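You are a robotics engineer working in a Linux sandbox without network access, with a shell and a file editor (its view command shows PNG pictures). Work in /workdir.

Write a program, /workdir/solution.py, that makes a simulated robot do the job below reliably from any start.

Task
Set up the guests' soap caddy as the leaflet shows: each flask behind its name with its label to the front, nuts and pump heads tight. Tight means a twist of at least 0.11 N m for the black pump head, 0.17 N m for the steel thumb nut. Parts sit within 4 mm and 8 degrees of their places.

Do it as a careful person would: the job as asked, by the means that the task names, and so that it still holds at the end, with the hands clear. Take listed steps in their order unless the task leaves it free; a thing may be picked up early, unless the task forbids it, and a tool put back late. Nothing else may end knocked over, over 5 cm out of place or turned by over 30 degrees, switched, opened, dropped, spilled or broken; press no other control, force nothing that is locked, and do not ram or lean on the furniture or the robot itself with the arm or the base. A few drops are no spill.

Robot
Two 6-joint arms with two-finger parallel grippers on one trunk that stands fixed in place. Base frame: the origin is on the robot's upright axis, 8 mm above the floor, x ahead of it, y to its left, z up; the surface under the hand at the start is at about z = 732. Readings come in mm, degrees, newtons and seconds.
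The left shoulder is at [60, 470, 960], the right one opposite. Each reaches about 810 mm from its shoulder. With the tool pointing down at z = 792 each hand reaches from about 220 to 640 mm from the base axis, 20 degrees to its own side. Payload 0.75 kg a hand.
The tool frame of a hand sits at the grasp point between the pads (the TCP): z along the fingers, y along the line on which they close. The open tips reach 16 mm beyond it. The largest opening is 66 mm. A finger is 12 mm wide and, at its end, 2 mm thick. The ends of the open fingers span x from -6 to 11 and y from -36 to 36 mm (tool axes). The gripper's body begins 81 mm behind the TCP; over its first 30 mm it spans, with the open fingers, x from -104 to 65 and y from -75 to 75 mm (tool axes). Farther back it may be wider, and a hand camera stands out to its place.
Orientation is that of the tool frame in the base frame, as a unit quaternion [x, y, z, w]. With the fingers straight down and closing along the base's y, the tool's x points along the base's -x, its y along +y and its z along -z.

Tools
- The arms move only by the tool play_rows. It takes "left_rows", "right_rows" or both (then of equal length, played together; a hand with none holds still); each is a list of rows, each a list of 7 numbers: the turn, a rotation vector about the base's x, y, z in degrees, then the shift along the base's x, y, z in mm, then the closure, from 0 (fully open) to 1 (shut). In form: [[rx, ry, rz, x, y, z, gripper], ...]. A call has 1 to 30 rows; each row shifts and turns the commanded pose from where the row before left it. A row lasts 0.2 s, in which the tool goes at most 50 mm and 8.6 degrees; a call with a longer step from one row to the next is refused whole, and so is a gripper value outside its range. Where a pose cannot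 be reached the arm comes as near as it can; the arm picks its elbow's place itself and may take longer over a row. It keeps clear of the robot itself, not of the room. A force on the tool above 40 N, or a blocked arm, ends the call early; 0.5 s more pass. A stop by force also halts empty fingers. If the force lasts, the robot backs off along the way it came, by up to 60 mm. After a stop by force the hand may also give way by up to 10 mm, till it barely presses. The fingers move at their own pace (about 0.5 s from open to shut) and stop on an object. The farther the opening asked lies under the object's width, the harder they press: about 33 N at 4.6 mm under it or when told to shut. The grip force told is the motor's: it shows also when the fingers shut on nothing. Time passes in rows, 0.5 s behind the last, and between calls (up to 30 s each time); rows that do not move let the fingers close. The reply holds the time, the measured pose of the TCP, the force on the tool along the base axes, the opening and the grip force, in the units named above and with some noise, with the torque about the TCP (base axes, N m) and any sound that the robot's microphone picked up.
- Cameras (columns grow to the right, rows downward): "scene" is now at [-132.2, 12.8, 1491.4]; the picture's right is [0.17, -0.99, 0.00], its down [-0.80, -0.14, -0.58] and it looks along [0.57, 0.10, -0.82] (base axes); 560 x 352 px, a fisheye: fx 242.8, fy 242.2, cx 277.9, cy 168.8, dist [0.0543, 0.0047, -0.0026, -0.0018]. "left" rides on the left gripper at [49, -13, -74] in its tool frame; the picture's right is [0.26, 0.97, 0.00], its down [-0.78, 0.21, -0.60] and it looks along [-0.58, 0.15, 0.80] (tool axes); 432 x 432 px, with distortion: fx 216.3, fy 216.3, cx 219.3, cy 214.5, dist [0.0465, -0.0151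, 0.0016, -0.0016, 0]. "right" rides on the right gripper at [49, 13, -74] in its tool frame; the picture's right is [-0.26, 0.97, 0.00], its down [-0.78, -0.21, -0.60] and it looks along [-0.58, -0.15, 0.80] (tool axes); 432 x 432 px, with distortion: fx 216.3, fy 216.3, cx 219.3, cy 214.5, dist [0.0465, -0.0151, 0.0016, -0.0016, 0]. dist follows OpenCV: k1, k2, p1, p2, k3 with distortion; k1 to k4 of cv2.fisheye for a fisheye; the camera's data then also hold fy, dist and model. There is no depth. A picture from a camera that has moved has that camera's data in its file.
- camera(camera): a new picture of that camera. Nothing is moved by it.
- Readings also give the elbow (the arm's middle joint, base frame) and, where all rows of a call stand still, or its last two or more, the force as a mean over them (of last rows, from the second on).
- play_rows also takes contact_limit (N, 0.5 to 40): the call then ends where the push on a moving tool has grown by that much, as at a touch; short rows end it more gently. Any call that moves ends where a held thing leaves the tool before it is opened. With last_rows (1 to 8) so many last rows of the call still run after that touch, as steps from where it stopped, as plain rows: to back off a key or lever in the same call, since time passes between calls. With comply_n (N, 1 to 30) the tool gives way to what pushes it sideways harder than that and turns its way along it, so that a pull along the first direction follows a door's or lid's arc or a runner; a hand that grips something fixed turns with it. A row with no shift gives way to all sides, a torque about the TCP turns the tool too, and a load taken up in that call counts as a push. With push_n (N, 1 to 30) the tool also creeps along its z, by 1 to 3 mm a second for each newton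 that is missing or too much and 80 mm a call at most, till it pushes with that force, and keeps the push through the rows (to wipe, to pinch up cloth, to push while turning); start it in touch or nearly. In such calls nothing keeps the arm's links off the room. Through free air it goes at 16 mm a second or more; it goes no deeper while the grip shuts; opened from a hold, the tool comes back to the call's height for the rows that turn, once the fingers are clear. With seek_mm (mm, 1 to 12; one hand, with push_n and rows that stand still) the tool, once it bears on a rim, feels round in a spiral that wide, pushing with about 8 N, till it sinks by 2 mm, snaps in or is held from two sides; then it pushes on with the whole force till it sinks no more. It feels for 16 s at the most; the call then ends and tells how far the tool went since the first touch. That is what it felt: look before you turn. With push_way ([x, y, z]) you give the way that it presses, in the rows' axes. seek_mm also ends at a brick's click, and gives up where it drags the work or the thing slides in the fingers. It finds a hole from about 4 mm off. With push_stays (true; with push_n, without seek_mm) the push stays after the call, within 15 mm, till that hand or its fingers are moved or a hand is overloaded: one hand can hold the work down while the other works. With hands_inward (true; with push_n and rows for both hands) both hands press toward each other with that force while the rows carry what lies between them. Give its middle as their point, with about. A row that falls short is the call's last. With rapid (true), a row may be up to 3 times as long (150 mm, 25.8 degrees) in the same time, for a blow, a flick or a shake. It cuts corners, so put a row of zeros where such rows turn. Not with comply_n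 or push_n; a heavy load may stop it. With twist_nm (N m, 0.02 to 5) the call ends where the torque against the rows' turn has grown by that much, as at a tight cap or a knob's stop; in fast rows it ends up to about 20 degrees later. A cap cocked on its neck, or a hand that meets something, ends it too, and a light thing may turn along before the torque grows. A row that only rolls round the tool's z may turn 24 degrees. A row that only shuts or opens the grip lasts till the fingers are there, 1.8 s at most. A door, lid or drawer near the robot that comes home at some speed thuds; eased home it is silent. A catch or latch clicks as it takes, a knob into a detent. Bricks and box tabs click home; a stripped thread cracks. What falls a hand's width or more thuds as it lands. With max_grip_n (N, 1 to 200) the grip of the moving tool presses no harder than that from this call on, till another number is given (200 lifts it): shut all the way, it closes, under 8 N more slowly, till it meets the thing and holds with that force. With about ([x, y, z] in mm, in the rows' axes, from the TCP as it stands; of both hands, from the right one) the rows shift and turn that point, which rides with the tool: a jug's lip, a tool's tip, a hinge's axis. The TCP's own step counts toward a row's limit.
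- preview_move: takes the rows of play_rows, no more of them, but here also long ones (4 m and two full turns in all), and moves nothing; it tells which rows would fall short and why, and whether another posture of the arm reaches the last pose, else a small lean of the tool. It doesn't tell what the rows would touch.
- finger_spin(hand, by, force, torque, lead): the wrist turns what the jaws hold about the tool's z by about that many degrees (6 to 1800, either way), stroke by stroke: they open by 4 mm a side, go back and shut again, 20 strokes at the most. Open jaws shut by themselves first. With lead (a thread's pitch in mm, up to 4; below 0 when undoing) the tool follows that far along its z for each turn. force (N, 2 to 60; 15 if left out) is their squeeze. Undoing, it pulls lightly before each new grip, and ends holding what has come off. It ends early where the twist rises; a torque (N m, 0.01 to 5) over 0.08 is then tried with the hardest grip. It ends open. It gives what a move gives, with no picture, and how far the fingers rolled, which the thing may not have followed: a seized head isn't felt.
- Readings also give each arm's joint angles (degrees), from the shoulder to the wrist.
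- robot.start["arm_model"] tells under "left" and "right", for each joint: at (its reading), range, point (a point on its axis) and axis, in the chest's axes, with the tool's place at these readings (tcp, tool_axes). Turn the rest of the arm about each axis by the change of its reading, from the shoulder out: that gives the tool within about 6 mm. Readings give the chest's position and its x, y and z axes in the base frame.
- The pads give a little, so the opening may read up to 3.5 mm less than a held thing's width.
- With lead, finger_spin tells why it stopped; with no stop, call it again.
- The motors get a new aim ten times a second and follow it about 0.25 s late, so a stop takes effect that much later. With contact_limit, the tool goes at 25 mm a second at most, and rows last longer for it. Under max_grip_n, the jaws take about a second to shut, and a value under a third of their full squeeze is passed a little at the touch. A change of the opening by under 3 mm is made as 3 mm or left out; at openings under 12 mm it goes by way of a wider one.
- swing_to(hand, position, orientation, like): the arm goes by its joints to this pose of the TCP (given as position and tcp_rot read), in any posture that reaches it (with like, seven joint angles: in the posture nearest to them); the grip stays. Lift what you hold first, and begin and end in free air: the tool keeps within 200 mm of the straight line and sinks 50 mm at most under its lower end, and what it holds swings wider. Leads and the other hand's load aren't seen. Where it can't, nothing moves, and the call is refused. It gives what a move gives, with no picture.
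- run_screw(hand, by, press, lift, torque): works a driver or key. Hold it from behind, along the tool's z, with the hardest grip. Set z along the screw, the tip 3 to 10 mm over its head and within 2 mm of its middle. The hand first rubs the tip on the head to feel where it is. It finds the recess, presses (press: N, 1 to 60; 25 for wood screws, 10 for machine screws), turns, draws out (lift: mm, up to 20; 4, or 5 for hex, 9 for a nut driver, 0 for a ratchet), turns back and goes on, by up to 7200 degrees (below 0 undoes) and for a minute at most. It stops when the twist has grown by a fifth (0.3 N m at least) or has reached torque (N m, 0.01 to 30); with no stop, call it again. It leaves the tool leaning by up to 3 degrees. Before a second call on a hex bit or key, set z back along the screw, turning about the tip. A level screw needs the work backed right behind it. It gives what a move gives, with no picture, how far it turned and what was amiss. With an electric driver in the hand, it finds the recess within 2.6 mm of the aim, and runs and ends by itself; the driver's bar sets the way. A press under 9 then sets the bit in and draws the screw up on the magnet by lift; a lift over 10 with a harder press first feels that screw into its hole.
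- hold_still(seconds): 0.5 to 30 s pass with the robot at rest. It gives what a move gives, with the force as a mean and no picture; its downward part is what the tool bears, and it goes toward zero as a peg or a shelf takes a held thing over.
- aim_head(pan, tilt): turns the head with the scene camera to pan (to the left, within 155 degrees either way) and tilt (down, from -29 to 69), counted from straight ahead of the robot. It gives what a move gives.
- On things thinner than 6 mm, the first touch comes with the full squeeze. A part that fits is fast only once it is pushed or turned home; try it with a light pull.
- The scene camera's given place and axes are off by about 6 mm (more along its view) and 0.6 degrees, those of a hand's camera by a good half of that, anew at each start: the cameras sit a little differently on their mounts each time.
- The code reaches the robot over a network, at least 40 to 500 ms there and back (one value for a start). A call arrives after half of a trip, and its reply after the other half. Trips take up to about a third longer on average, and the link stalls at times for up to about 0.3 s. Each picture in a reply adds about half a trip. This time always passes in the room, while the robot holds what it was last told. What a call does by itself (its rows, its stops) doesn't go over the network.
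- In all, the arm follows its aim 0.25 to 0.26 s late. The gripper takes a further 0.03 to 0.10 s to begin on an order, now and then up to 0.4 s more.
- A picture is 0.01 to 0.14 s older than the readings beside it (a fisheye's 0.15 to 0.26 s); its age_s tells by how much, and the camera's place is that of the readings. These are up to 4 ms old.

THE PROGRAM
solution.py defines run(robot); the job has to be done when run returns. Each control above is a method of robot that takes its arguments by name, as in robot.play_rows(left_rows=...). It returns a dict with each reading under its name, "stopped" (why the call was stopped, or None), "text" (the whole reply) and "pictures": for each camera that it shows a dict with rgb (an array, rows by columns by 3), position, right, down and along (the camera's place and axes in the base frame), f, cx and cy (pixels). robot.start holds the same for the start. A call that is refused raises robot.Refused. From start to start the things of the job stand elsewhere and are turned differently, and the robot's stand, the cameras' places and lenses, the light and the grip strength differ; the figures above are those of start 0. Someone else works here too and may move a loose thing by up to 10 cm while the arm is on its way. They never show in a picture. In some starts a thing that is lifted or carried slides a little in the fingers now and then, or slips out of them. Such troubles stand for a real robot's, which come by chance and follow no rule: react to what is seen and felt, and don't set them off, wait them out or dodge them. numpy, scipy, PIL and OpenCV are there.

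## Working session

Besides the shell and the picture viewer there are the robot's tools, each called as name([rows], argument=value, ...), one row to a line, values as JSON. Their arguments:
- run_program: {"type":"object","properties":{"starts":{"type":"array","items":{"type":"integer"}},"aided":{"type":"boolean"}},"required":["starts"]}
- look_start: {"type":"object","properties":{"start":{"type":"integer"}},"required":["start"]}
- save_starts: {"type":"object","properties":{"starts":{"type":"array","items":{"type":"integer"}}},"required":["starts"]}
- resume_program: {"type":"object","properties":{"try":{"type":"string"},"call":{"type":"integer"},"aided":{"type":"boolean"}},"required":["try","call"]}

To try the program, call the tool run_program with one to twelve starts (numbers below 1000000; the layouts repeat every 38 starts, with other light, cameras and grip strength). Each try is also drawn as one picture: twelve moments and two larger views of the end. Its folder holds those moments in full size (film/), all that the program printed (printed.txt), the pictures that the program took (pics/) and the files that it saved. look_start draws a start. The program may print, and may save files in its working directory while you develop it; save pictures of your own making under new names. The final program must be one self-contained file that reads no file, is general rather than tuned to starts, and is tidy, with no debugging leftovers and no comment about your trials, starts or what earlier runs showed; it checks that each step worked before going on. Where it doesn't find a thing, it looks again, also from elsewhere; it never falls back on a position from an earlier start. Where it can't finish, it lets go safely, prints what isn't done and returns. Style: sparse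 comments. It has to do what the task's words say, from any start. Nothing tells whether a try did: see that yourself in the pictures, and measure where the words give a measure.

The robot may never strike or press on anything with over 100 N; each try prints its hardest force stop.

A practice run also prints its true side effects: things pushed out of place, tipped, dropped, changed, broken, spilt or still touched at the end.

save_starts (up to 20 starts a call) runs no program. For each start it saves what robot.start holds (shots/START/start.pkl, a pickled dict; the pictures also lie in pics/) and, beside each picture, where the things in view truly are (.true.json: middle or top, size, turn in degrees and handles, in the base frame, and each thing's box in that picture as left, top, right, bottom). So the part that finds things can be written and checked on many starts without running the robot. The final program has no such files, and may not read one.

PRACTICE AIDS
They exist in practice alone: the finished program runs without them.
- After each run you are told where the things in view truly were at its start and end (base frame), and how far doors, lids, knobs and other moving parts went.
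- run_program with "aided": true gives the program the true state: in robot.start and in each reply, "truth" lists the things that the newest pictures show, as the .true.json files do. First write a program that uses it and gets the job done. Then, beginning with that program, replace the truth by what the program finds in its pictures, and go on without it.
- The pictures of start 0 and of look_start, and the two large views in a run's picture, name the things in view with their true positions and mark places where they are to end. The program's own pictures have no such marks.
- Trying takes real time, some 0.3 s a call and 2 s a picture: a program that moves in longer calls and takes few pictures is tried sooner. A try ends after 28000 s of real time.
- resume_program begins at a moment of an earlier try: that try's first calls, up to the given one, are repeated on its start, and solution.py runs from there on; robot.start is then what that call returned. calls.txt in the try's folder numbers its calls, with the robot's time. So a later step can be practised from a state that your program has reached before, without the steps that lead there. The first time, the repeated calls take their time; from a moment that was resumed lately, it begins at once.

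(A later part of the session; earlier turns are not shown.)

```bash
cd /workdir; cat > dev/p.sh <<'E'
#!/bin/bash
# p.sh RUN [grep-pattern]
cat $(ls -d /workdir/runs/$1* | tail -1)/printed.txt | sed -E 's/ e\[[^]]*\]//g; s/\| stand [^|]*//; s/\.0([],])/\1/g; s/  +/ /g' | grep -E "${2:-.}" | cut -c1-${3:-170}
E
chmod +x dev/p.sh; dev/p.sh 022 | grep -v '^#' | head -60
```

```text
Stroke(hand='right', handling=Handling(width=31.5, spare=16, tips=2.5, entry=4, lift=118), lean=30, first=np.float64(104.97130677147317), last=np.float64(-0.0286932285268
Traceback (most recent call last):
 File "solution.py", line 11, in run
 c,g,place=Planner(w,name).direct(lambda g:[T@inverse(g.tool)]*(g.hand==h and g.lean==S.lean)); print('==',name,c,g.hand,g.lean)
 ^^^^^^
AttributeError: 'NoneType' object has no attribute 'hand'
```

```bash
cd /workdir; ls; wc -l src/*.py dev/*.py; cat src/10_geometry.py src/20_solids.py src/25_parts.py
```

```text
dev
pics
runs
shots
solution.py
src
src_old1
start0
   138 src/10_geometry.py
    93 src/20_solids.py
    82 src/25_parts.py
   186 src/30_pictures.py
   119 src/40_world.py
   123 src/45_room.py
   144 src/47_plans.py
   175 src/50_arms.py
   160 src/70_skills.py
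    26 dev/ba0.py
    41 dev/core.py
   128 dev/core_old.py
    19 dev/fr.py
    18 dev/g_all.py
    23 dev/g_caddy.py
    17 dev/g_caddy2.py
    63 dev/g_finger.py
    13 dev/g_mount.py
    24 dev/g_parts.py
    49 dev/harness.py
    27 dev/lay.py
   103 dev/lib0.py
    21 dev/mont.py
    40 dev/shapes.py
     9 dev/show.py
    11 dev/t1.py
     9 dev/t2.py
    33 dev/t3.py
    17 dev/t4.py
    12 dev/t5.py
     7 dev/t6.py
    21 dev/t7.py
    25 dev/t8.py
    19 dev/t9.py
    25 dev/t_plan.py
     9 dev/tab.py
    40 dev/x_nut.py
    19 dev/zoom.py
  2088 total
"""Sets up the soap caddy: drip dish, flasks, lock plate, thumb nuts, pump heads.

Solid models of the parts are fitted to the edges in the pictures. One Kalman filter holds the
places of the parts and the errors of arms and cameras, and the hands are steered by it.
Lengths are in mm, angles in degrees, poses are 4 x 4 matrices.
"""
import functools
import itertools
from collections import namedtuple

import cv2
import numpy as np
from scipy.sparse.csgraph import dijkstra
from scipy.spatial import ConvexHull, cKDTree
from scipy.spatial.transform import Rotation

HANDS = ("left", "right")
RAD = np.pi / 180
norm = np.linalg.norm


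# ---------------------------------------------------------------- poses and kinematics

def vec(*numbers):
    return np.array(numbers, float)


UP = vec(0, 0, 1)
DOWNWARD = np.diag([-1.0, 1.0, -1.0, 1.0])


def unit(v):
    return v / (norm(v, axis=-1, keepdims=True) + 1e-12)


def wrap(angle, period=360):
    return (angle + period / 2) % period - period / 2


def shift(*xyz):
    pose = np.eye(4)
    pose[:3, 3] = np.ravel(xyz)
    return pose


def turn(*rotvec):
    pose = np.eye(4)
    pose[:3, :3] = cv2.Rodrigues(np.ravel(rotvec) * RAD)[0]
    return pose


def spin(angle):
    return turn(0, 0, angle)


def inverse(pose):
    result = np.eye(4)
    result[:3, :3] = pose[:3, :3].T
    result[:3, 3] = -pose[:3, 3] @ pose[:3, :3]
    return result


def apply(pose, points):
    return np.asarray(points) @ pose[:3, :3].T + pose[:3, 3]


def rotvec_of(pose):
    return Rotation.from_matrix(pose[:3, :3]).as_rotvec(degrees=True)


def heading(v):
    return np.arctan2(v[1], v[0]) / RAD


def yaw_of(pose):
    return heading(pose[:3, 0])


def tilt_of(pose):
    return np.arccos(np.clip(pose[2, 2], -1, 1)) / RAD


def nudged(pose, step):
    """The pose turned about its own origin by step[:3] and shifted by step[3:], in outer axes."""
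    result = turn(step[:3]) @ pose
    result[:3, 3] = pose[:3, 3] + step[3:]
    return result


def step_between(start, end):
    return np.r_[rotvec_of(end[:3, :3] @ start[:3, :3].T), end[:3, 3] - start[:3, 3]]


def raised(pose, height):
    return shift(0, 0, height) @ pose


def twists(origin, axes=np.eye(3)):
    """Base-frame twists of turns about the axes through the origin and of shifts along them."""
    result = np.zeros((6, 6))
    result[:3, :3] = axes * RAD
    result[3:, :3] = np.cross(origin, axes.T).T * RAD
    result[3:, 3:] = axes
    return result


SHOULDER = {"left": vec(60, 470, 960), "right": vec(60, -470, 960)}
SIDE = {"left": 1, "right": -1}
UPPER_ARM, FOREARM, HAND_LENGTH, ELBOW_BEND = 305.9, 300.0, 199.7, 11.3


def joints_for(hand, pose):
    """The six joint angles (signs as on the right arm) for a tool pose, or the nearest to it."""
    wrist = pose[:3, 3] - pose[:3, 2] * HAND_LENGTH - SHOULDER[hand]
    span = min(max(norm(wrist), 60), UPPER_ARM + FOREARM - 0.1)
    slope = np.arctan2(norm(wrist[:2]), wrist[2]) / RAD
    upper = slope - np.arccos((UPPER_ARM ** 2 + span ** 2 - FOREARM ** 2) / (2 * UPPER_ARM * span)) / RAD
    fore = slope + np.arccos((FOREARM ** 2 + span ** 2 - UPPER_ARM ** 2) / (2 * FOREARM * span)) / RAD
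    m = (spin(heading(wrist)) @ turn(0, fore, 0))[:3, :3].T @ pose[:3, :3]
    return vec(heading(wrist), upper - ELBOW_BEND, fore - upper + ELBOW_BEND,
               heading(m[:, 2]), tilt_of(m), heading((-m[2, 0], m[2, 1])))


def arm_frames(hand, q):
    """Frames of the six joints, then the tool's."""
    waist = shift(SHOULDER[hand]) @ spin(q[0])
    upper = waist @ turn(0, q[1] + ELBOW_BEND, 0)
    elbow = upper @ shift(0, 0, UPPER_ARM) @ turn(0, q[2] - ELBOW_BEND, 0)
    fore = elbow @ shift(0, 0, FOREARM) @ spin(q[3])
    wrist = fore @ turn(0, q[4], 0)
    roll = wrist @ spin(q[5])
    return waist, upper, elbow, fore, wrist, roll, roll @ shift(0, 0, HAND_LENGTH)


def joint_twists(frames):
    axes = np.array([frame[:3, k] for frame, k in zip(frames, (2, 1, 1, 2, 1, 2))])
    points = np.array([frame[:3, 3] for frame in frames[:6]])
    return np.hstack([axes, np.cross(points, axes)]).T * RAD
# ---------------------------------------------------------------- solid models

# Brightness range against the table's, then blueness and greenness.
FINISH = {
    "table": (0.6, 1.1, 0, 0),
    "black": (0.0, 0.15, 0, 0),
    "black top": (0.16, 0.5, 0, 0),
    "steel": (0.3, 2.0, -0.2, 0),
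    "silver": (0.3, 2.0, -0.2, 0),
    "post": (0.2, 0.59, 0, 0),
    "grey": (0.55, 1.6, -0.2, 0),
    "label": (0.7, 1.6, -0.3, 0),
    "teal": (0.1, 0.58, 0.5, 0.35),
    "pink": (0.3, 1.0, -0.5, -0.25),
    "orange": (0.3, 1.0, -1.0, 0),
}
FINISHES = list(FINISH)
TONES = np.array(list(FINISH.values()))


class Solid:
    """A convex body, less some convex holes that open to its outside."""

    def __init__(self, points, finish="black", holes=(), drawn=True, top=None):
        self.points, self.holes, self.drawn = np.asarray(points, float), holes, drawn
        self.finish, self.top = FINISHES.index(finish), FINISHES.index(top or finish)
        hull = ConvexHull(self.points)
        self.planes = np.unique(hull.equations.round(5), axis=0)
        self.middle = (self.points.min(0) + self.points.max(0)) / 2
        self.radius = norm(self.points - self.middle, axis=1).max()
        face, corner = np.nonzero(hull.neighbors > np.arange(len(hull.neighbors))[:, None])
        sides = hull.equations[np.c_[face, hull.neighbors[face, corner]]]
        ends = np.c_[hull.simplices[face, (corner + 1) % 3], hull.simplices[face, (corner + 2) % 3]]
        bend = np.sum(sides[:, 0, :3] * sides[:, 1, :3], axis=1)
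        real = bend < 0.9999
        self.sides, self.ends, self.sharp = sides[real], self.points[ends[real]], bend[real] < 0.6

    def edges(self, eye):
        facing = self.sides[..., :3] @ eye + self.sides[..., 3] > 0
        seen = (facing[:, 0] != facing[:, 1]) | (self.sharp & facing[:, 0])
        return np.concatenate([self.ends[seen]] + [hole.ends[hole.sharp] for hole in self.holes])

    def passage(self, eye, rays):
        """Where rays enter and leave, and through which faces."""
        slope = rays @ self.planes[:, :3].T
        reach = -(self.planes[:, :3] @ eye + self.planes[:, 3]) / (slope + 1e-12)
        entries, exits = np.where(slope < 0, reach, 0), np.where(slope >= 0, reach, np.inf)
        return entries.max(1), exits.min(1), entries.argmax(1), exits.argmin(1)

    def hit(self, eye, rays):
        """Distance along each ray, and the surface's normal there."""
        near, far, face, _ = self.passage(eye, rays)
        normal = self.planes[face, :3]
        for hole in self.holes:
            start, end, _, wall = hole.passage(eye, rays)
            through = (start < near + 0.02) & (end > near)
            near[through], normal[through] = end[through], -hole.planes[wall[through], :3]
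        return np.where(near < far - 0.02, near, np.inf), normal


def box(x, y, z):
    """Corner points; x and y are ranges or half widths."""
    return np.array(list(itertools.product(*[(-k, k) if np.isscalar(k) else k for k in (x, y, z)])), float)


def lathe(profile, x=0.0, y=0.0, sides=20):
    """Points of a body of revolution from (radius, height) pairs."""
    angles = np.arange(sides) * 2 * np.pi / sides
    grow = 2 / (1 + np.cos(np.pi / sides))
    return np.array([(x + grow * r * np.cos(a), y + grow * r * np.sin(a), z) for r, z in profile for a in angles])


def rounded(half_x, half_y, profile):
    """Points of a rectangle that is widened by (radius, height) pairs."""
    return np.array([(sx * (half_x + r * np.cos(a)), sy * (half_y + r * np.sin(a)), z)
                     for r, z in profile for a in np.linspace(0, np.pi / 2, 4) for sx in (-1, 1) for sy in (-1, 1)])


def cast(bodies, eye, rays):
    """For rays from the eye into (solids, pose) bodies: distance, finish and number of the body hit."""
    depth, finish, owner = np.full(len(rays), np.inf), np.zeros(len(rays), int), np.full(len(rays), -1)
    for number, (solids, pose) in enumerate(bodies):
        local_eye, local_rays = apply(inverse(pose), eye), rays @ pose[:3, :3]
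        for solid in solids:
            offset = solid.middle - local_eye
            close = np.nonzero((local_rays @ offset) ** 2 > offset @ offset - solid.radius ** 2)[0]
            if len(close):
                reach, normal = solid.hit(local_eye, local_rays[close])
                nearer = reach < depth[close]
                close = close[nearer]
                depth[close], owner[close] = reach[nearer], number
                finish[close] = np.where(normal[nearer] @ pose[2, :3] > 0.8, solid.top, solid.finish)
    return depth, finish, owner
# ---------------------------------------------------------------- the parts
# In each part's own frame x runs along its length, -y is its front and z is up.

COLOURS = ("teal", "pink", "orange")
FLASKS = tuple(colour + " flask" for colour in COLOURS)
NUTS = ("first nut", "second nut")
PUMPS = ("first pump", "second pump", "third pump")
SLOTS, POSTS, ROW = (-62, 0, 62), (-112, 112), 25.25
BASE, FLOOR, RIM_TOP, POCKET_TOP, POST_TOP, STUD_TOP = 8, 10, 15.5, 44.3, 131, 146
FLASK_TOP, PLATE_TOP, NUT_TOP, REST_TOP, STAND_TOP = 142, 6, 15.5, 14, 114


def caddy_solids():
    def walls(outer, inner, height):
        return Solid(box(*outer, (1, height)), holes=[Solid(box(*inner, (1, height)))], top="black top")

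    solids = [Solid(box(126, 55, (0, BASE))), walls((89.5, (-54, -8)), (86.5, (-51, -11.3)), RIM_TOP)]
    for x, colour in zip(SLOTS, COLOURS):
        solids.append(walls(*[((x - k, x + k), (ROW - k, ROW + k)) for k in (26.6, 24.6)], POCKET_TOP))
        solids.append(Solid(box((x - 23.5, x + 23.5), (ROW - 26.8, ROW - 26.6), (36, 43.3)), colour, drawn=False))
    for x in POSTS:
        solids.append(Solid(lathe([(6.1, 1), (6.1, POST_TOP - 0.7)], x, ROW), "post", top="silver"))
        solids.append(Solid(lathe([(2.6, POST_TOP - 3), (2.6, STUD_TOP)], x, ROW, 12), "post", top="silver"))
    return solids


def flask_solids(colour):
    body = np.r_[rounded(16, 16, [(4.5, 0), (6.5, 3), (6.5, 111), (5.2, 115)]), rounded(8, 8, [(5, 121.5)])]
    return [Solid(body, colour),
            Solid(lathe([(11.9, 119), (11.9, FLASK_TOP - 0.3)]), colour),
            Solid(lathe([(9, FLASK_TOP - 3), (9, FLASK_TOP - 0.1)])),
            Solid(box(17.6, (-22.7, -20), (44, 100)), "label")]


def pump_solids():
    ring = lathe([(2.8, 0)], sides=8)[:, [0, 2, 1]]
    knee = ring + [0, -23.3, 42.3]
    return [Solid(lathe([(15.9, 0), (15.9, 14.2), (5, 24)])),
            Solid(lathe([(3.6, 22), (3.6, 39)], sides=10)),
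            Solid(lathe([(10.4, 37.3), (10.4, 46.2), (8.9, 47.7)])),
            Solid(np.r_[ring + [0, -5, 42.8], knee]),
            Solid(np.r_[knee, apply(turn(45, 0, 0), 0.85 * ring) + [0, -28.2, 38.6]]),
            Solid(lathe([(2.1, -98), (2.1, 0)], sides=8), "grey")]


def finger_solids():
    """The finger on the tool's +y side when the jaws are shut."""
    knuckle = box((-22.2, 20.3), (6, 24.8), (-39.8,))
    bulge = [(16.8 + 10.3 * np.cos(a), y, -49 + 10.3 * np.sin(a))
             for a in np.linspace(-np.pi / 2, np.pi / 4, 6) for y in (7.8, 26.2)]
    return [Solid(np.r_[box((-1, 8.6), (0.4, 0.6), (16.3,)), knuckle]),
            Solid(np.r_[knuckle, box((-27.8,), (7.8, 26.3), (-56.6,)), bulge], drawn=False),
            Solid(box((-17.9, 18.8), (7.8, 26.3), (-71.7, -56.6)), drawn=False)]


SHAPES = {
    "caddy": caddy_solids(),
    "dish": [Solid(rounded(80, 13, [(5, 0), (5, 13.5)]), "table", top="steel")],
    "plate": [Solid(box(124, 21.1, (0, PLATE_TOP)), "table", top="silver", holes=[
        Solid(lathe([(r, 0), (r, PLATE_TOP)], x)) for r, places in ((13.5, SLOTS), (3.7, POSTS)) for x in places])],
    "rest": [Solid(box((x - 5, x + 5), 26, (0, REST_TOP - 0.5)), "table") for x in (-90, 90)],
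    "stand": [Solid(box(95, 40, (0, 5)), "grey"), Solid(box(89, 15.3, (106, STAND_TOP)), "grey"),
              Solid(box((-89, -84), 15, (1, 108)), "grey"), Solid(box((84, 89), 15, (1, 108)), "grey")],
    **{flask: flask_solids(colour) for flask, colour in zip(FLASKS, COLOURS)},
    **dict.fromkeys(NUTS, [Solid(lathe([(11.4, 0), (11.4, NUT_TOP)]), "table", top="steel")]),
    **dict.fromkeys(PUMPS, pump_solids()),
}
FINGERS = {side: [Solid(s.points * [1, side, 1], drawn=s.drawn) for s in finger_solids()] for side in (-1, 1)}
HAND = [Solid(box(22, 75, (-108, -79))), Solid(box((-38, 24), 27, (-230, -81))), Solid(box((-106, -35), 23, (-135, -100))),
        Solid(np.r_[box((20, 65), 28, (-111, -81)), box((42, 56), 22, (-72,))])]
LINK = [Solid(box(35, 35, (-30, 330)))]
PLATFORM = [Solid(box((-200, 172), 560, (780, 835)))]
CAMERA_MOUNT = {"left": shift(48.3, -12.55, -74.45) @ turn(-31.2, -23.98, 72.4),
                "right": shift(49.5, 13.3, -73.35) @ turn(-25.72, -33.3, 100.8)}
FULL_OPENING = 66


def finger_bodies(tool, opening):
    return [(solids, tool @ shift(0, side * opening / 2, 0)) for side, solids in FINGERS.items()]


PITCH = {"nut": 1, "pump": 3}
```

```bash
cd /workdir; cat src/30_pictures.py src/40_world.py
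```

```text
# ---------------------------------------------------------------- pictures and their edges

def sample(image, pixels):
    flat = np.asarray(pixels, np.float32).reshape(-1, 2)
    padded = np.resize(flat, (len(flat) // 1024 + 1, 1024, 2))
    values = cv2.remap(image, padded, None, cv2.INTER_LINEAR, borderMode=cv2.BORDER_CONSTANT)
    return values.reshape((-1,) + image.shape[2:])[:len(flat)].reshape(np.shape(pixels)[:-1] + image.shape[2:])


class Picture:
    def __init__(self, camera, data, white=None):
        self.camera, self.rgb = camera, np.asarray(data["rgb"])[..., :3].astype(np.float32)
        self.given_pose = shift(data["position"])
        axes = np.array([data["right"], data["down"], data["along"]]).T
        self.given_pose[:3, :3] = Rotation.from_matrix(axes).as_matrix()
        self.pose = self.given_pose
        self.focal, self.centre = vec(data["f"], data.get("fy", data["f"])), vec(data["cx"], data["cy"])
        self.fisheye, self.lens = data.get("model") == "fisheye", np.array(data.get("dist", np.zeros(5)), float)
        self.white = self.table_colour() if white is None else white
        red, green, blue = np.moveaxis(self.rgb / self.white.astype(np.float32), 2, 0)
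        light = (red + green + blue) / 3
        hues = cv2.GaussianBlur(np.dstack([blue - red, green - (red + blue) / 2, light + 0.3]), (0, 0), 0.9)
        self.tone = np.dstack([cv2.GaussianBlur(light, (0, 0), 0.6), hues[..., :2] / hues[..., 2:]])
        self.slopes = [cv2.Scharr(self.tone, cv2.CV_32F, *order) / 32 for order in ((1, 0), (0, 1))]
        self.grain = 0.004 + 2 * float(np.median(np.abs(self.slopes[0][..., 0])))
        self.free = np.zeros(self.rgb.shape[:2], np.float32)
        self.free[3:-3, 3:-3] = 1

    def table_colour(self):
        """The table is the bluest of the large, light and even areas."""
        small = cv2.resize(self.rgb, None, fx=0.25, fy=0.25, interpolation=cv2.INTER_AREA)
        light = small.mean(2)
        even = cv2.morphologyEx(light, cv2.MORPH_GRADIENT, np.ones((3, 3))) < 0.15 * light
        colours = small[even & (light > 45) & (small[..., 0] > 0.5 * small[..., 1]) & (small.max(2) < 252)]
        if len(colours) < 20:
            return vec(130, 145, 155)
        blueness = colours[:, 2] / colours[:, 0]
        return np.median(colours[blueness >= 0.92 * np.percentile(blueness, 95)], axis=0)

    def to_pixels(self, local):
        if self.fisheye:
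            off = norm(local[..., :2], axis=-1) + 1e-9
            angle = np.arctan2(off, local[..., 2])
            bent = local[..., :2] * (angle * np.polyval(np.r_[self.lens[::-1], 1], angle ** 2) / off)[..., None]
        else:
            flat = np.clip(local[..., :2] / np.maximum(local[..., 2:], 1.0), -1.35, 1.35)
            x, y = flat[..., 0], flat[..., 1]
            k1, k2, p1, p2, k3 = self.lens
            r2 = x * x + y * y
            gain = 1 + r2 * (k1 + r2 * (k2 + r2 * k3)) + 2 * (p1 * y + p2 * x)
            bent = np.stack([x * gain + p2 * r2, y * gain + p1 * r2], axis=-1)
        return bent * self.focal + self.centre

    def project(self, points):
        return self.to_pixels(apply(inverse(self.pose), points))

    def rays(self, pixels):
        flat = ((np.asarray(pixels, float) - self.centre) / self.focal).reshape(-1, 1, 2)
        undo = cv2.fisheye.undistortPoints if self.fisheye else cv2.undistortPoints
        flat = undo(flat, np.eye(3), self.lens).reshape(-1, 2)
        return unit(np.c_[flat, np.ones(len(flat))]) @ self.pose[:3, :3].T

    def shows(self, points):
        ahead = unit(points - self.pose[:3, 3]) @ self.pose[:3, 2] > 0.4
        return ahead & (sample(self.free, self.project(points)) > 0.99)

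    def cover(self, bodies, rim):
        hidden = np.zeros(self.free.shape, np.uint8)
        for solids, pose in bodies:
            for solid in solids:
                local = apply(inverse(self.pose) @ pose, solid.points)
                pixels = local[:, :2] / np.maximum(local[:, 2:], 1) * self.focal * 1.015 + self.centre
                cv2.fillConvexPoly(hidden, cv2.convexHull(pixels.round().astype(np.int32)), 1)
        self.free *= 1 - cv2.dilate(hidden, np.ones((2 * rim + 1,) * 2))


class Outline:
    """Points on the edges that the first of the bodies should show in a picture."""

    def __init__(self, picture, bodies, count=1):
        eye, pixel = picture.pose[:3, 3], 1 / picture.focal[0]
        ends = np.concatenate([apply(pose, solid.edges(apply(inverse(pose), eye)))
                               for solids, pose in bodies[:count] for solid in solids if solid.drawn])
        lengths = norm(unit(ends[:, 0] - eye) - unit(ends[:, 1] - eye), axis=1) / pixel
        self.spacing = np.clip(lengths.sum() / 700, 1.5, 5)
        marks = np.arange(self.spacing / 2, lengths.sum() - 1e-6, self.spacing)
        edge = np.searchsorted(np.cumsum(lengths), marks)
        ways = ends[edge, 0] - ends[edge, 1]
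        points = ends[edge, 1] + ways * ((np.cumsum(lengths)[edge] - marks) / lengths[edge])[:, None]
        keep = picture.shows(points)
        points, ways = points[keep], ways[keep]
        rays = unit(points - eye)
        across = unit(np.cross(rays, ways))
        probes = np.concatenate([unit(rays + k * pixel * across) for k in (0, -1, 1)])
        depth, finish, _ = (k.reshape(3, -1) for k in cast(bodies, eye, probes))
        keep = (depth[0] > norm(points - eye, axis=1) - 1.5) & (finish[1] != finish[2])
        before, after = TONES[finish[1, keep]], TONES[finish[2, keep]]
        brighter = (after[:, 0] > before[:, 1]) * 1.0 - (before[:, 0] > after[:, 1])
        self.contrast = np.c_[brighter, 1.5 * unit(after[:, 2:] - before[:, 2:])].astype(np.float32)
        self.shiny = np.isin(finish[1:, keep], [FINISHES.index("silver"), FINISHES.index("post")]).any(0)
        self.picture, self.points = picture, points[keep]
        self.pixels = picture.project(self.points)
        self.motion = np.stack([picture.project(self.points + 0.01 * k) - self.pixels for k in np.eye(3)], axis=2) * 100
        along = unit(np.einsum("nij,nj->ni", self.motion, ways[keep]))
        self.normals = np.c_[-along[:, 1], along[:, 0]].astype(np.float32)
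        pull = np.einsum("ni,nij->nj", self.normals, self.motion)
        self.by_twist = np.c_[np.cross(self.points, pull), pull]

    def response(self, offsets, chosen=slice(None)):
        """How well the picture shows each point's edge at its pixel + offsets[..., point, :]."""
        dx, dy = (sample(slope, self.pixels[chosen] + offsets) for slope in self.picture.slopes)
        nx, ny, contrast = self.normals[chosen, :1], self.normals[chosen, 1:], self.contrast[chosen]
        across, along = dx * nx + dy * ny, dy * nx - dx * ny
        strength, askew = (np.einsum("...nc,nc->...n", k, contrast) for k in (across, along))
        strength = np.maximum(strength, 0)
        either_way = np.clip(np.abs(across[..., 0]) - np.abs(along[..., 0]), 0, 1.5 * strength + self.shiny[chosen])
        return strength + either_way * (contrast[:, 0] == 0), np.abs(askew)

    def candidates(self, reach):
        """Offsets along the normals of up to four edges near each point, and their credibility."""
        steps = np.arange(-reach - 0.5, reach + 0.6, 0.5)
        strength, askew = (k.T for k in self.response(steps[:, None, None] * self.normals))
        left, middle, right = strength[:, :-2], strength[:, 1:-1], strength[:, 2:]
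        clear = np.maximum(middle - askew[:, 1:-1] - self.picture.grain, 0) * ((middle >= left) & (middle > right))
        offsets = steps[1:-1] + np.clip(0.25 * (right - left) / np.maximum(2 * middle - left - right, 1e-9), -0.3, 0.3)
        credit = clear / (clear + self.picture.grain + 0.15 * clear.max(1, keepdims=True))
        best = np.argsort(-credit, axis=1)[:, :4]
        return np.take_along_axis(offsets, best, 1), np.take_along_axis(credit, best, 1)

    def search(self, spread):
        """The best match among the twists spread @ z, where z is standard normal."""
        chosen, rng = slice(None, None, len(self.points) // 130 + 1), np.random.default_rng(0)
        levers = np.cross(np.eye(3), self.points[chosen, None]).transpose(0, 2, 1)
        moves = np.concatenate([self.motion[chosen] @ levers, self.motion[chosen]], axis=2) @ spread
        _, sizes, ways = np.linalg.svd(moves.reshape(-1, 6) / np.sqrt(len(moves)), full_matrices=False)
        if sizes[0] < 1.3:
            return np.zeros(6)
        ways, sizes = ways[sizes > 0.6], sizes[sizes > 0.6]
        cell = 1.5 if sizes[0] > 8 else 1.0
        half = int(min(3 * sizes[0] + 3, 60) / cell)
        grid = np.stack(np.mgrid[-half:half + 1, -half:half + 1], axis=-1) * cell
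        strength, askew = self.response(grid[:, :, None], chosen)
        clear = np.maximum(strength - 1.5 * askew - self.picture.grain, 0)
        table = (clear / (clear + 0.03)).astype(np.float32)
        moves = (moves @ ways.T / cell).astype(np.float32)
        tries = np.r_[np.zeros((1, len(sizes))), rng.normal(size=(int(min(60 * sizes[0] ** 2, 6000)), len(sizes))) * 1.2]
        for slack, kept in ((3, 60), (1, 30), (0, 15), (0, 1)):
            slack = min(slack, int(sizes[0] / 3))
            loose = cv2.dilate(table, np.ones((2 * slack + 1,) * 2)).reshape(table.shape)
            i, j = (np.clip(np.rint(tries @ moves[:, k].T).astype(int) + half, 0, 2 * half) for k in (0, 1))
            score = loose[i, j, np.arange(len(moves))].mean(1) - 0.004 * np.sum(tries ** 2, axis=1)
            best = tries[np.argsort(-score)[:kept]]
            jitter = np.minimum((slack + 0.7) * cell / sizes, 1) / np.sqrt(len(sizes)) * 1.3
            tries = np.r_[best, np.repeat(best, 30, axis=0) + rng.normal(size=(30 * len(best), len(sizes))) * jitter]
        return best[0] @ ways


class Match:
    """Fits the first bodies to a picture's edges by a move of the frame, whose covariance is doubt."""

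    def __init__(self, picture, bodies, frame, doubt, count=1):
        self.score, self.length, self.pose, self.surprise = 0.0, 0.0, frame, 0.0
        root, axes = np.linalg.cholesky(doubt + 1e-6 * np.eye(6)), twists(frame[:3, 3], frame[:3, :3])
        outline = Outline(picture, bodies, count)
        if len(outline.points) < 8:
            return
        z = outline.search(axes @ root)
        for reach, widths in ((4, (1.8, 1.5, 1.2, 1.0)), (2, (0.9, 0.8, 0.7, 0.7))):
            moved = frame @ nudged(np.eye(4), root @ z) @ inverse(frame)
            outline = Outline(picture, [(s, moved @ pose) for s, pose in bodies[:count]] + bodies[count:], count)
            if len(outline.points) < 8:
                return
            offsets, credit = outline.candidates(reach)
            slopes = outline.by_twist @ twists((moved @ frame)[:3, 3], frame[:3, :3])
            offsets = offsets + (slopes @ root @ z)[:, None]
            for width in widths:
                shares = credit * np.exp(-0.5 * ((offsets - (slopes @ root @ z)[:, None]) / width) ** 2)
                total = shares.sum(1)
                self.agreement = total / (total + 0.15)
                # Neighbouring points err alike, so a whole outline counts as a few dozen measurements.
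                weights = self.agreement / (0.6 * width) ** 2 * min(outline.spacing / 8, 30 / len(total))
                self.information = slopes.T @ (slopes * weights[:, None])
                self.evidence = slopes.T @ (weights * (shares * offsets).sum(1) / (total + 1e-9))
                z = np.linalg.solve(np.eye(6) + root.T @ self.information @ root, root.T @ self.evidence)
        self.outline, self.pose, self.surprise = outline, frame @ nudged(np.eye(4), root @ z), norm(z)
        self.score, self.length = self.agreement.mean(), len(outline.points) * outline.spacing
# ---------------------------------------------------------------- where everything is

FREE = 1e3
ARM_DOUBT = vec(1, 0.8, 0.8, 3, 1.3, 1.5, 0.5, 0.5, 0.5, 4, 4, 4)
HAND_DOUBT = vec(0.25, 0.25, 0.2, 0.8, 0.8, 0.8)


class World:
    """A Kalman filter over a tree of frames. Each frame has six errors: turns and shifts in its own axes."""

    def __init__(self):
        names = ["table", "scene camera", *SHAPES]
        names += [hand + piece for hand in HANDS for piece in (" joints", " shoulder", "", " camera")]
        self.slot = {name: slice(6 * k, 6 * k + 6) for k, name in enumerate(names)}
        self.covariance = np.zeros((6 * len(names),) * 2)
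        self.local, self.parent = {}, {}
        self.offsets = {hand: np.zeros(6) for hand in HANDS}
        self.reading, self.bent = {}, {}
        self.place("table", shift(0, 0, 735), (0.03, 0.03, 0.01, 0.01, 0.01, 12))
        for hand in HANDS:
            self.place(hand + " shoulder", shift(SHOULDER[hand]), ARM_DOUBT[6:])
            self.place(hand + " joints", np.eye(4), ARM_DOUBT[:6], hand + " shoulder")
            self.place(hand, np.eye(4), HAND_DOUBT, hand + " joints")
            self.place(hand + " camera", CAMERA_MOUNT[hand], (0.4, 0.4, 0.4, 2.5, 2.5, 4.5), hand)

    def place(self, name, local, doubt, parent=None):
        slot = self.slot[name]
        self.local[name], self.parent[name] = local, parent
        self.covariance[slot], self.covariance[:, slot] = 0, 0
        self.covariance[slot, slot] = np.diag(np.square(doubt))

    def forget(self, name):
        for child in self.children(name):
            self.attach(child, "table")
        self.local.pop(name, None)
        self.parent.pop(name, None)

    def things(self):
        return [name for name in SHAPES if name in self.local]

    def children(self, name):
        return [thing for thing in self.things() if self.parent[thing] == name]

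    def pose(self, name, seen_from=None):
        pose = self.pose(self.parent[name]) @ self.local[name] if name else np.eye(4)
        return inverse(self.pose(seen_from)) @ pose if seen_from else pose

    def gain(self, name):
        """The frame's twist for each error."""
        if name is None:
            return np.zeros((6, len(self.covariance)))
        gain, pose = self.gain(self.parent[name]), self.pose(name)
        gain[:, self.slot[name]] = self.bent[name] if name in self.bent else twists(pose[:3, 3], pose[:3, :3])
        return gain

    def relative_gain(self, name, other, frame):
        return np.linalg.solve(twists(frame[:3, 3], frame[:3, :3]), self.gain(name) - self.gain(other))

    def doubt(self, name, other, frame):
        gain = self.relative_gain(name, other, frame)
        return gain @ self.covariance @ gain.T

    def attach(self, name, parent):
        change = np.eye(len(self.covariance))
        change[self.slot[name]] = self.relative_gain(name, parent, self.pose(name))
        self.covariance = change @ self.covariance @ change.T
        self.local[name], self.parent[name] = self.pose(name, parent), parent

    def loosen(self, name, doubt, frame=None):
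        """Allows for an unseen move of the thing, measured in the given frame."""
        own = self.pose(name)
        frame = own if frame is None else frame
        spread = np.linalg.solve(twists(own[:3, 3], own[:3, :3]), twists(frame[:3, 3], frame[:3, :3])) * doubt
        self.covariance[self.slot[name], self.slot[name]] += spread @ spread.T

    def correct(self, gain, information, evidence):
        """Takes in a measurement of gain @ errors, in information form."""
        cross = self.covariance @ gain.T
        weight = cross @ np.linalg.inv(np.eye(len(gain)) + information @ gain @ cross)
        self.covariance -= weight @ information @ cross.T
        self.covariance = (self.covariance + self.covariance.T) / 2
        errors = weight @ evidence
        for name in self.local:
            step = errors[self.slot[name]]
            self.local[name] = self.local[name] @ shift(step[3:]) @ turn(step[:3])
        for hand in HANDS:
            self.offsets[hand] += errors[self.slot[hand + " joints"]]
            self.read(hand, self.reading[hand])

    def pin(self, name, other, local, doubt):
        """Takes in that the thing has this pose in the other's frame, with these doubts along the pose's axes."""
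        step = step_between(inverse(local) @ self.pose(name, other), np.eye(4))
        frame = self.pose(other) @ local @ shift(-step[3:])
        information = np.diag(1 / np.square(doubt))
        self.correct(self.relative_gain(name, other, frame), information, information @ step)

    def bend(self, hand, reading):
        joints = joints_for(hand, reading)
        frames = arm_frames(hand, joints + self.offsets[hand])
        return shift(-SHOULDER[hand]) @ frames[-1] @ inverse(arm_frames(hand, joints)[-1]) @ reading, frames

    def read(self, hand, reading):
        """Takes in a new reading; the part of the hand's error that no offset explains changes with the way gone."""
        way = step_between(self.reading.get(hand, reading), reading)
        kept, slot = np.exp(-norm(way[:3]) / 90 - norm(way[3:]) / 300), self.slot[hand]
        self.covariance[slot] *= kept
        self.covariance[:, slot] *= kept
        self.covariance[slot, slot] += np.diag(HAND_DOUBT ** 2) * (1 - kept ** 2)
        self.local[hand] = nudged(np.eye(4), kept * step_between(np.eye(4), self.local[hand]))
        self.local[hand + " joints"], frames = self.bend(hand, reading)
        self.reading[hand], self.bent[hand + " joints"] = reading, joint_twists(frames)

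    def reading_for(self, hand, tool):
        """What the arm reads when its tool truly has this pose."""
        reading = tool
        for _ in range(3):
            true = self.local[hand + " shoulder"] @ self.bend(hand, reading)[0] @ self.local[hand]
            reading = nudged(reading, step_between(true, tool))
        return reading
```

```bash
cd /workdir; cat src/45_room.py src/47_plans.py
```

```text
# ---------------------------------------------------------------- room to move

JOINT_LOW, JOINT_HIGH = vec(-150, -95, 30, -165, 15, -169), vec(150, 67, 165, 165, 122, 169)
BLOCKED = 1e3


def strain(joints):
    """A cost that grows near the joints' limits."""
    margin = np.minimum(joints - JOINT_LOW, JOINT_HIGH - joints)
    return BLOCKED if margin.min() < 0 else np.sum(np.maximum(1 - margin / vec(5, 6, 14, 10, 10, 6), 0) ** 2)


def surface_points(solids, spacing=5):
    rng, points = np.random.default_rng(0), []
    for solid in solids:
        hull = ConvexHull(solid.points)
        found = [np.linspace(a, b, int(norm(a - b) / 2) + 2) for a, b in solid.ends]
        for corners in solid.points[hull.simplices]:
            area = norm(np.cross(corners[1] - corners[0], corners[2] - corners[0])) / 2
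            found.append(rng.dirichlet((1, 1, 1), int(area / spacing ** 2)) @ corners)
        found = np.concatenate(found)
        for hole in solid.holes:
            found = found[(found @ hole.planes[:, :3].T + hole.planes[:, 3]).max(1) > 0.01]
        points.append(found[np.unique(np.round(found / spacing), axis=0, return_index=True)[1]])
    return np.concatenate(points)


class Bulk:
    """Convex pieces in the tool's frame, each with the distance that it should keep from things."""

    def __init__(self, opening, load=None):
        pieces = [(solid.points, 15) for solid in HAND]
        for side in (-1, 1):
            tip, joint = box((-2, 9), (0, 2), (16,)), box((-6.5, 11.5), (1.5, 6.5), (3,))
            knuckle = box((-22, 21), (6, 25), (-40,))
            for points, want in ((np.r_[tip, joint], 2), (np.r_[joint, knuckle], 6),
                                 (np.r_[knuckle, box(27.5, (7, 26.5), (-79, -50))], 10)):
                pieces.append(((points + [0, opening / 2, 0]) * [1, side, 1], want))
        if load is not None:
            pieces.append((load, 12))
        planes = [np.unique(ConvexHull(points).equations.round(4), axis=0) for points, _ in pieces]
        self.planes = np.array([np.resize(k, (max(map(len, planes)), 4)) for k in planes], np.float32)
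        self.corners = np.array([np.resize(points, (12, 3)) for points, _ in pieces])
        self.want = vec(*[want for _, want in pieces])


def arm_points(hand, tool):
    frames = arm_frames(hand, joints_for(hand, tool))
    return np.r_[apply(tool, HAND_POINTS), apply(frames[2], FOREARM_POINTS)]


POINTS = {name: surface_points(solids) for name, solids in SHAPES.items()}
CORNERS = {name: box(*zip(points.min(0), points.max(0))) for name, points in POINTS.items()}
HAND_POINTS = surface_points([Solid(box((-120, 80), 90, (-240, -60))), Solid(box(40, 70, (-60, 35)))], 14)
FOREARM_POINTS = surface_points([Solid(box(60, 60, (-40, FOREARM)))], 20)
PLATFORM_POINTS = surface_points([Solid(box((140, 172), 560, (780, 835)))], 8)


class Room:
    """What a hand has to keep clear of."""

    def __init__(self, world, without=(), more=()):
        clouds = [apply(world.pose(name), POINTS[name]) for name in world.things() if name not in without]
        points = np.concatenate([PLATFORM_POINTS, *clouds, *more])
        self.points = points[np.argsort(points[:, 2])].astype(np.float32)
        self.heights, self.floor = self.points[:, 2].copy(), world.pose("table")[2, 3]

    def gaps(self, bulk, tool):
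        corners = apply(tool, bulk.corners)
        gaps = corners[..., 2].min(1) - self.floor
        near = self.points[np.searchsorted(self.heights, np.float32(self.floor + gaps.min() - 40)):]
        low, high = corners.min((0, 1)) - 40, corners.max((0, 1)) + 40
        near = near[(near[:, 1] > low[1]) & (near[:, 1] < high[1]) & (near[:, 0] > low[0]) & (near[:, 0] < high[0])]
        planes = (bulk.planes @ inverse(tool)).astype(np.float32)
        return np.minimum(gaps, (planes[..., :3] @ near.T + planes[..., 3:]).max(1).min(1, initial=40))

    def crowding(self, bulk, tool, extra=0):
        gaps = self.gaps(bulk, tool)
        return BLOCKED if gaps.min() < 0 else np.sum(np.maximum(1 - gaps / (bulk.want + extra), 0) ** 2) * 3


def within_reach(hand, tool):
    """The tool pose, drawn toward the shoulder if it is too far."""
    wrist = tool[:3, 3] - tool[:3, 2] * HAND_LENGTH - SHOULDER[hand]
    excess = norm(wrist[:2]) - np.sqrt(max(592 ** 2 - wrist[2] ** 2, 1))
    return shift(*(-max(excess, 0) * unit(wrist[:2])), 0) @ tool


def route(room, bulk, hand, start, goal):
    """Joint angles along a clear way between two tool poses, by a lazily checked road map; None if there is none."""
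    rng, scale = np.random.default_rng(0), vec(9, 9, 6, 3.5, 3.5, 1.6)
    nodes = [joints_for(hand, start), joints_for(hand, goal)]
    vias = [raised(end, height) for end in (start, goal) for height in (30, 70, 120, 180, 250)]
    vias += [end @ shift(0, 0, -back) for end in (start, goal) for back in (40, 100)]
    for share in np.clip(rng.uniform(-0.3, 1.3, 50), 0, 1):
        between = arm_frames(hand, nodes[0] + share * (nodes[1] - nodes[0]))[-1]
        vias.append(shift(rng.uniform((-130, -80, 0), (50, 80, 240))) @ between)
    nodes += [q for q in (joints_for(hand, within_reach(hand, via)) for via in vias) if strain(q) < BLOCKED]
    nodes = np.array(nodes)
    lengths = norm((nodes[:, None] - nodes) * scale, axis=2)
    tight = np.array([0, 0] + [room.crowding(bulk, arm_frames(hand, q)[-1], 18) for q in nodes[2:]])
    costs, checked = lengths + 40 + 30 * (tight[:, None] + tight), {}

    def between(i, j, stride):
        return np.linspace(nodes[i], nodes[j], int(lengths[i, j] / stride) + 2)[1:]

    for _ in range(600):
        before, path = dijkstra(costs, indices=0, return_predecessors=True)[1], [1]
        while path[0] != 0:
            path.insert(0, before[path[0]])
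        edges = list(zip(path, path[1:]))
        fresh = [edge for edge in edges if frozenset(edge) not in checked]
        if not fresh:
            clear = all(checked[frozenset(edge)] < BLOCKED for edge in edges)
            return np.concatenate([between(*edge, 45) for edge in edges]) if clear else None
        (i, j), total = fresh[0], 0
        for q in rng.permutation(between(i, j, 22)[:-1]):
            total += room.crowding(bulk, arm_frames(hand, q)[-1], 18)
            if total >= BLOCKED:
                break
        checked[frozenset((i, j))] = total
        costs[i, j] = costs[j, i] = costs[i, j] + 60 * total
    return None
# ---------------------------------------------------------------- choosing grips

# width: between the pads; spare: how much wider the jaws open; tips: height of the fingertips on the part;
# entry: how high it stays if it catches on its seat's edge; lift: how far it comes straight down to its seat.
Handling = namedtuple("Handling", "width spare tips entry lift")
HANDLING = {"dish": Handling(1.5, 16, 6, 7.5, 22), "flask": Handling(23.5, 20, 124, 36.5, 52),
            "plate": Handling(42, 11, -3, 19.5, 34), "nut": Handling(23, 18, 2.5, 3, 22),
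            "pump": Handling(31.5, 16, 2.5, 4, 118), "pump's top": Handling(21, 14, 37.5, 0, 20)}
Grip = namedtuple("Grip", "hand tool lean")
Stroke = namedtuple("Stroke", "hand handling lean first last")
LEANS = (0, 10, 20, 30, 38, 45, 50)
PAD = vec(3.5, 0, 8)
NOZZLE = np.linspace((0, -12, 43), (0, -28, 40), 6)
bulk_for = functools.cache(Bulk)


def kind(name):
    return name.split()[-1]


def hold_at(point, bearing, lean):
    """A tool pose that points toward the bearing as it leans, with its lowest fingertip corner level with the point."""
    rise = (16 - PAD[2]) * np.cos(lean * RAD) + 5.5 * abs(np.sin(lean * RAD))
    return shift(point + rise * UP) @ spin(bearing) @ turn(0, -lean, 0) @ DOWNWARD @ shift(-PAD)


def ways_to_hold(name, upright):
    """Tool poses in the part's frame, with their leans and costs."""
    tips, leans = HANDLING[kind(name)].tips, LEANS + (-10, -20, -30, -38)
    if name == "dish":
        for x, y, bearing, lean in itertools.product((-35, 0, 35), (-17.3, 17.3), (0, 180), leans):
            yield hold_at(vec(x, y, tips), bearing, lean), lean, (lean / 40) ** 2 + abs(x) / 15
    elif name == "plate":
        for x, aslant, bearing, lean in itertools.product((-20, 0, 20), (-20, -14, -8, 0, 8, 14, 20), (0, 180), leans):
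            slanted = shift(x, 0, 3) @ turn(aslant, 0, 0) @ shift(0, 0, -3 - 0.27 * abs(aslant))
            yield slanted @ hold_at(tips * UP, bearing, lean), lean, (lean / 40) ** 2 + abs(x) / 5 + abs(aslant) / 6
    else:
        for bearing, lean in itertools.product(range(0, 360, 15), leans if upright else range(-120, 121, 10)):
            tool = hold_at(tips * UP, bearing, 0) @ shift(PAD) @ turn(0, -lean, 0) @ shift(-PAD)
            yield hold_at(tips * UP, bearing, lean) if upright else tool, lean, (min(abs(lean), 60) / 40) ** 2 + (lean < 0) / 2


class Planner:
    """Finds a grip that takes a part from where it lies to one of its places, or else to a place in between."""

    def __init__(self, world, name):
        self.world, self.name, self.handling = world, name, HANDLING[kind(name)]
        self.room, self.bulk = Room(world, [name]), Bulk(self.handling.width + self.handling.spare)
        pose = world.pose(name)
        self.upright = tilt_of(pose) < 25 or kind(name) not in ("flask", "pump")
        lift = self.handling.lift if kind(name) == "pump" and self.upright or world.parent[name] != "table" else 25
        self.first = self.grips(pose, lift, self.upright)

    def cost(self, hand, tool, lift):
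        total = strain(joints_for(hand, tool))
        if total < BLOCKED:
            total += strain(joints_for(hand, raised(tool, lift)))
        for height in (0, 25):
            if total < BLOCKED:
                total += self.room.crowding(self.bulk, raised(tool, height))
        return total

    def grips(self, pose, lift, upright=True):
        found = []
        for tool, lean, cost in ways_to_hold(self.name, upright):
            if kind(self.name) in ("flask", "pump"):
                own = apply(inverse(tool), POINTS[self.name])
                gap = (self.bulk.planes[..., :3] @ own.T + self.bulk.planes[..., 3:]).max(1).min()
                cost += BLOCKED * (gap < 2 or kind(self.name) == "pump" and abs(tool[1, 1]) > 0.55)
            for hand in HANDS * int(cost < BLOCKED):
                found.append((cost + self.cost(hand, pose @ tool, lift), Grip(hand, tool, lean)))
        return sorted((k for k in found if k[0] < BLOCKED), key=lambda k: k[0])

    def direct(self, places):
        """places(grip) lists the poses in which that grip may leave the part. Gives cost, grip and pose."""
        best = (BLOCKED, None, None)
        for cost, grip in self.first:
            for place in places(grip) if cost < best[0] else ():
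                total = cost + self.cost(grip.hand, place @ grip.tool, self.handling.lift)
                best = min(best, (total, grip, place), key=lambda k: k[0])
        return best

    def by_way_of(self, stops, places):
        lift = self.handling.lift if kind(self.name) == "pump" else 25
        last = [(cost + min((self.cost(hand, place @ tool, self.handling.lift) for place in places(Grip(hand, tool, lean))),
                            default=BLOCKED), Grip(hand, tool, lean))
                for tool, lean, cost in ways_to_hold(self.name, True) for hand in HANDS
                if kind(self.name) != "pump" or abs(tool[1, 1]) < 0.3]
        last = sorted((k for k in last if k[0] < BLOCKED), key=lambda k: k[0])

        def cheapest(grips, stop, bound):
            best = (bound, None)
            for cost, grip in grips[:6] + grips[6::len(grips) // 8 + 1]:
                if cost < best[0]:
                    best = min(best, (cost + self.cost(grip.hand, stop @ grip.tool, lift), grip), key=lambda k: k[0])
            return best

        best = (BLOCKED, None, None)
        for extra, stop in stops if last and self.first else ():
            if extra + self.first[0][0] + last[0][0] + 0.5 < best[0]:
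                there, grip = cheapest(self.first, stop, best[0] - extra - last[0][0])
                onward, other = cheapest(last, stop, best[0] - extra - there) if grip else (BLOCKED, None)
                if other:
                    best = (extra + there + onward, grip, stop)
        return best


def free_spots(world, name):
    """Poses on the bare table, with a cost for those that are close to other things."""
    points = Room(world, [name]).points[:, :2]
    tree, outline = cKDTree(points[::3]), POINTS[name][::7]
    floor, found = world.pose("table")[2, 3], []
    for x, y, yaw in itertools.product(range(260, 520, 35), range(-350, 351, 35), range(0, 360, 45)):
        spot = shift(x, y, floor) @ spin(yaw)
        gap = tree.query(apply(spot, outline)[:, :2], distance_upper_bound=60)[0].min()
        if gap > 18:
            found.append((max(50 - gap, 0) / 15 + abs(y) / 400, spot))
    return sorted(found, key=lambda k: k[0])


def nozzle_gap(pump, tool, opening):
    nozzle = apply(inverse(tool) @ pump, NOZZLE)
    fingers = bulk_for(opening).planes[len(HAND):]
    return (fingers[..., :3] @ nozzle.T + fingers[..., 3:]).max(1).min() - 3


def plan_strokes(world, name, pose, hands=HANDS, held=False):
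    """Ways to turn a part clockwise, the best first: a hand swings about it from one bearing to another."""
    room, found = Room(world, [name]), []
    for piece in [kind(name)] + ["pump's top"] * (name in PUMPS and not held):
        handling = HANDLING[piece]
        bulk = bulk_for(handling.width + 11)
        for hand, lean in itertools.product(hands, LEANS):
            first, middle = None, heading(pose[:3, 3] - SHOULDER[hand])
            for bearing in middle - np.arange(-150, 151, 7.5):
                tool = hold_at(pose[:3, 3] + handling.tips * UP, bearing, lean)
                if strain(joints_for(hand, raised(tool, 15))) > 0.6 or room.crowding(bulk, tool) > 2:
                    first = None
                elif first is not None:
                    found.append(Stroke(hand, handling, lean, first, bearing))
                elif held or name in NUTS or min(nozzle_gap(pose, tool, handling.width),
                                                 *[nozzle_gap(pose, raised(tool, k), handling.width + 11) for k in (0, 15, 30)]) > 1.5:
                    first = bearing
    return sorted(found, key=lambda k: (k.last - k.first) / (1 + (k.lean / 50) ** 2))
```

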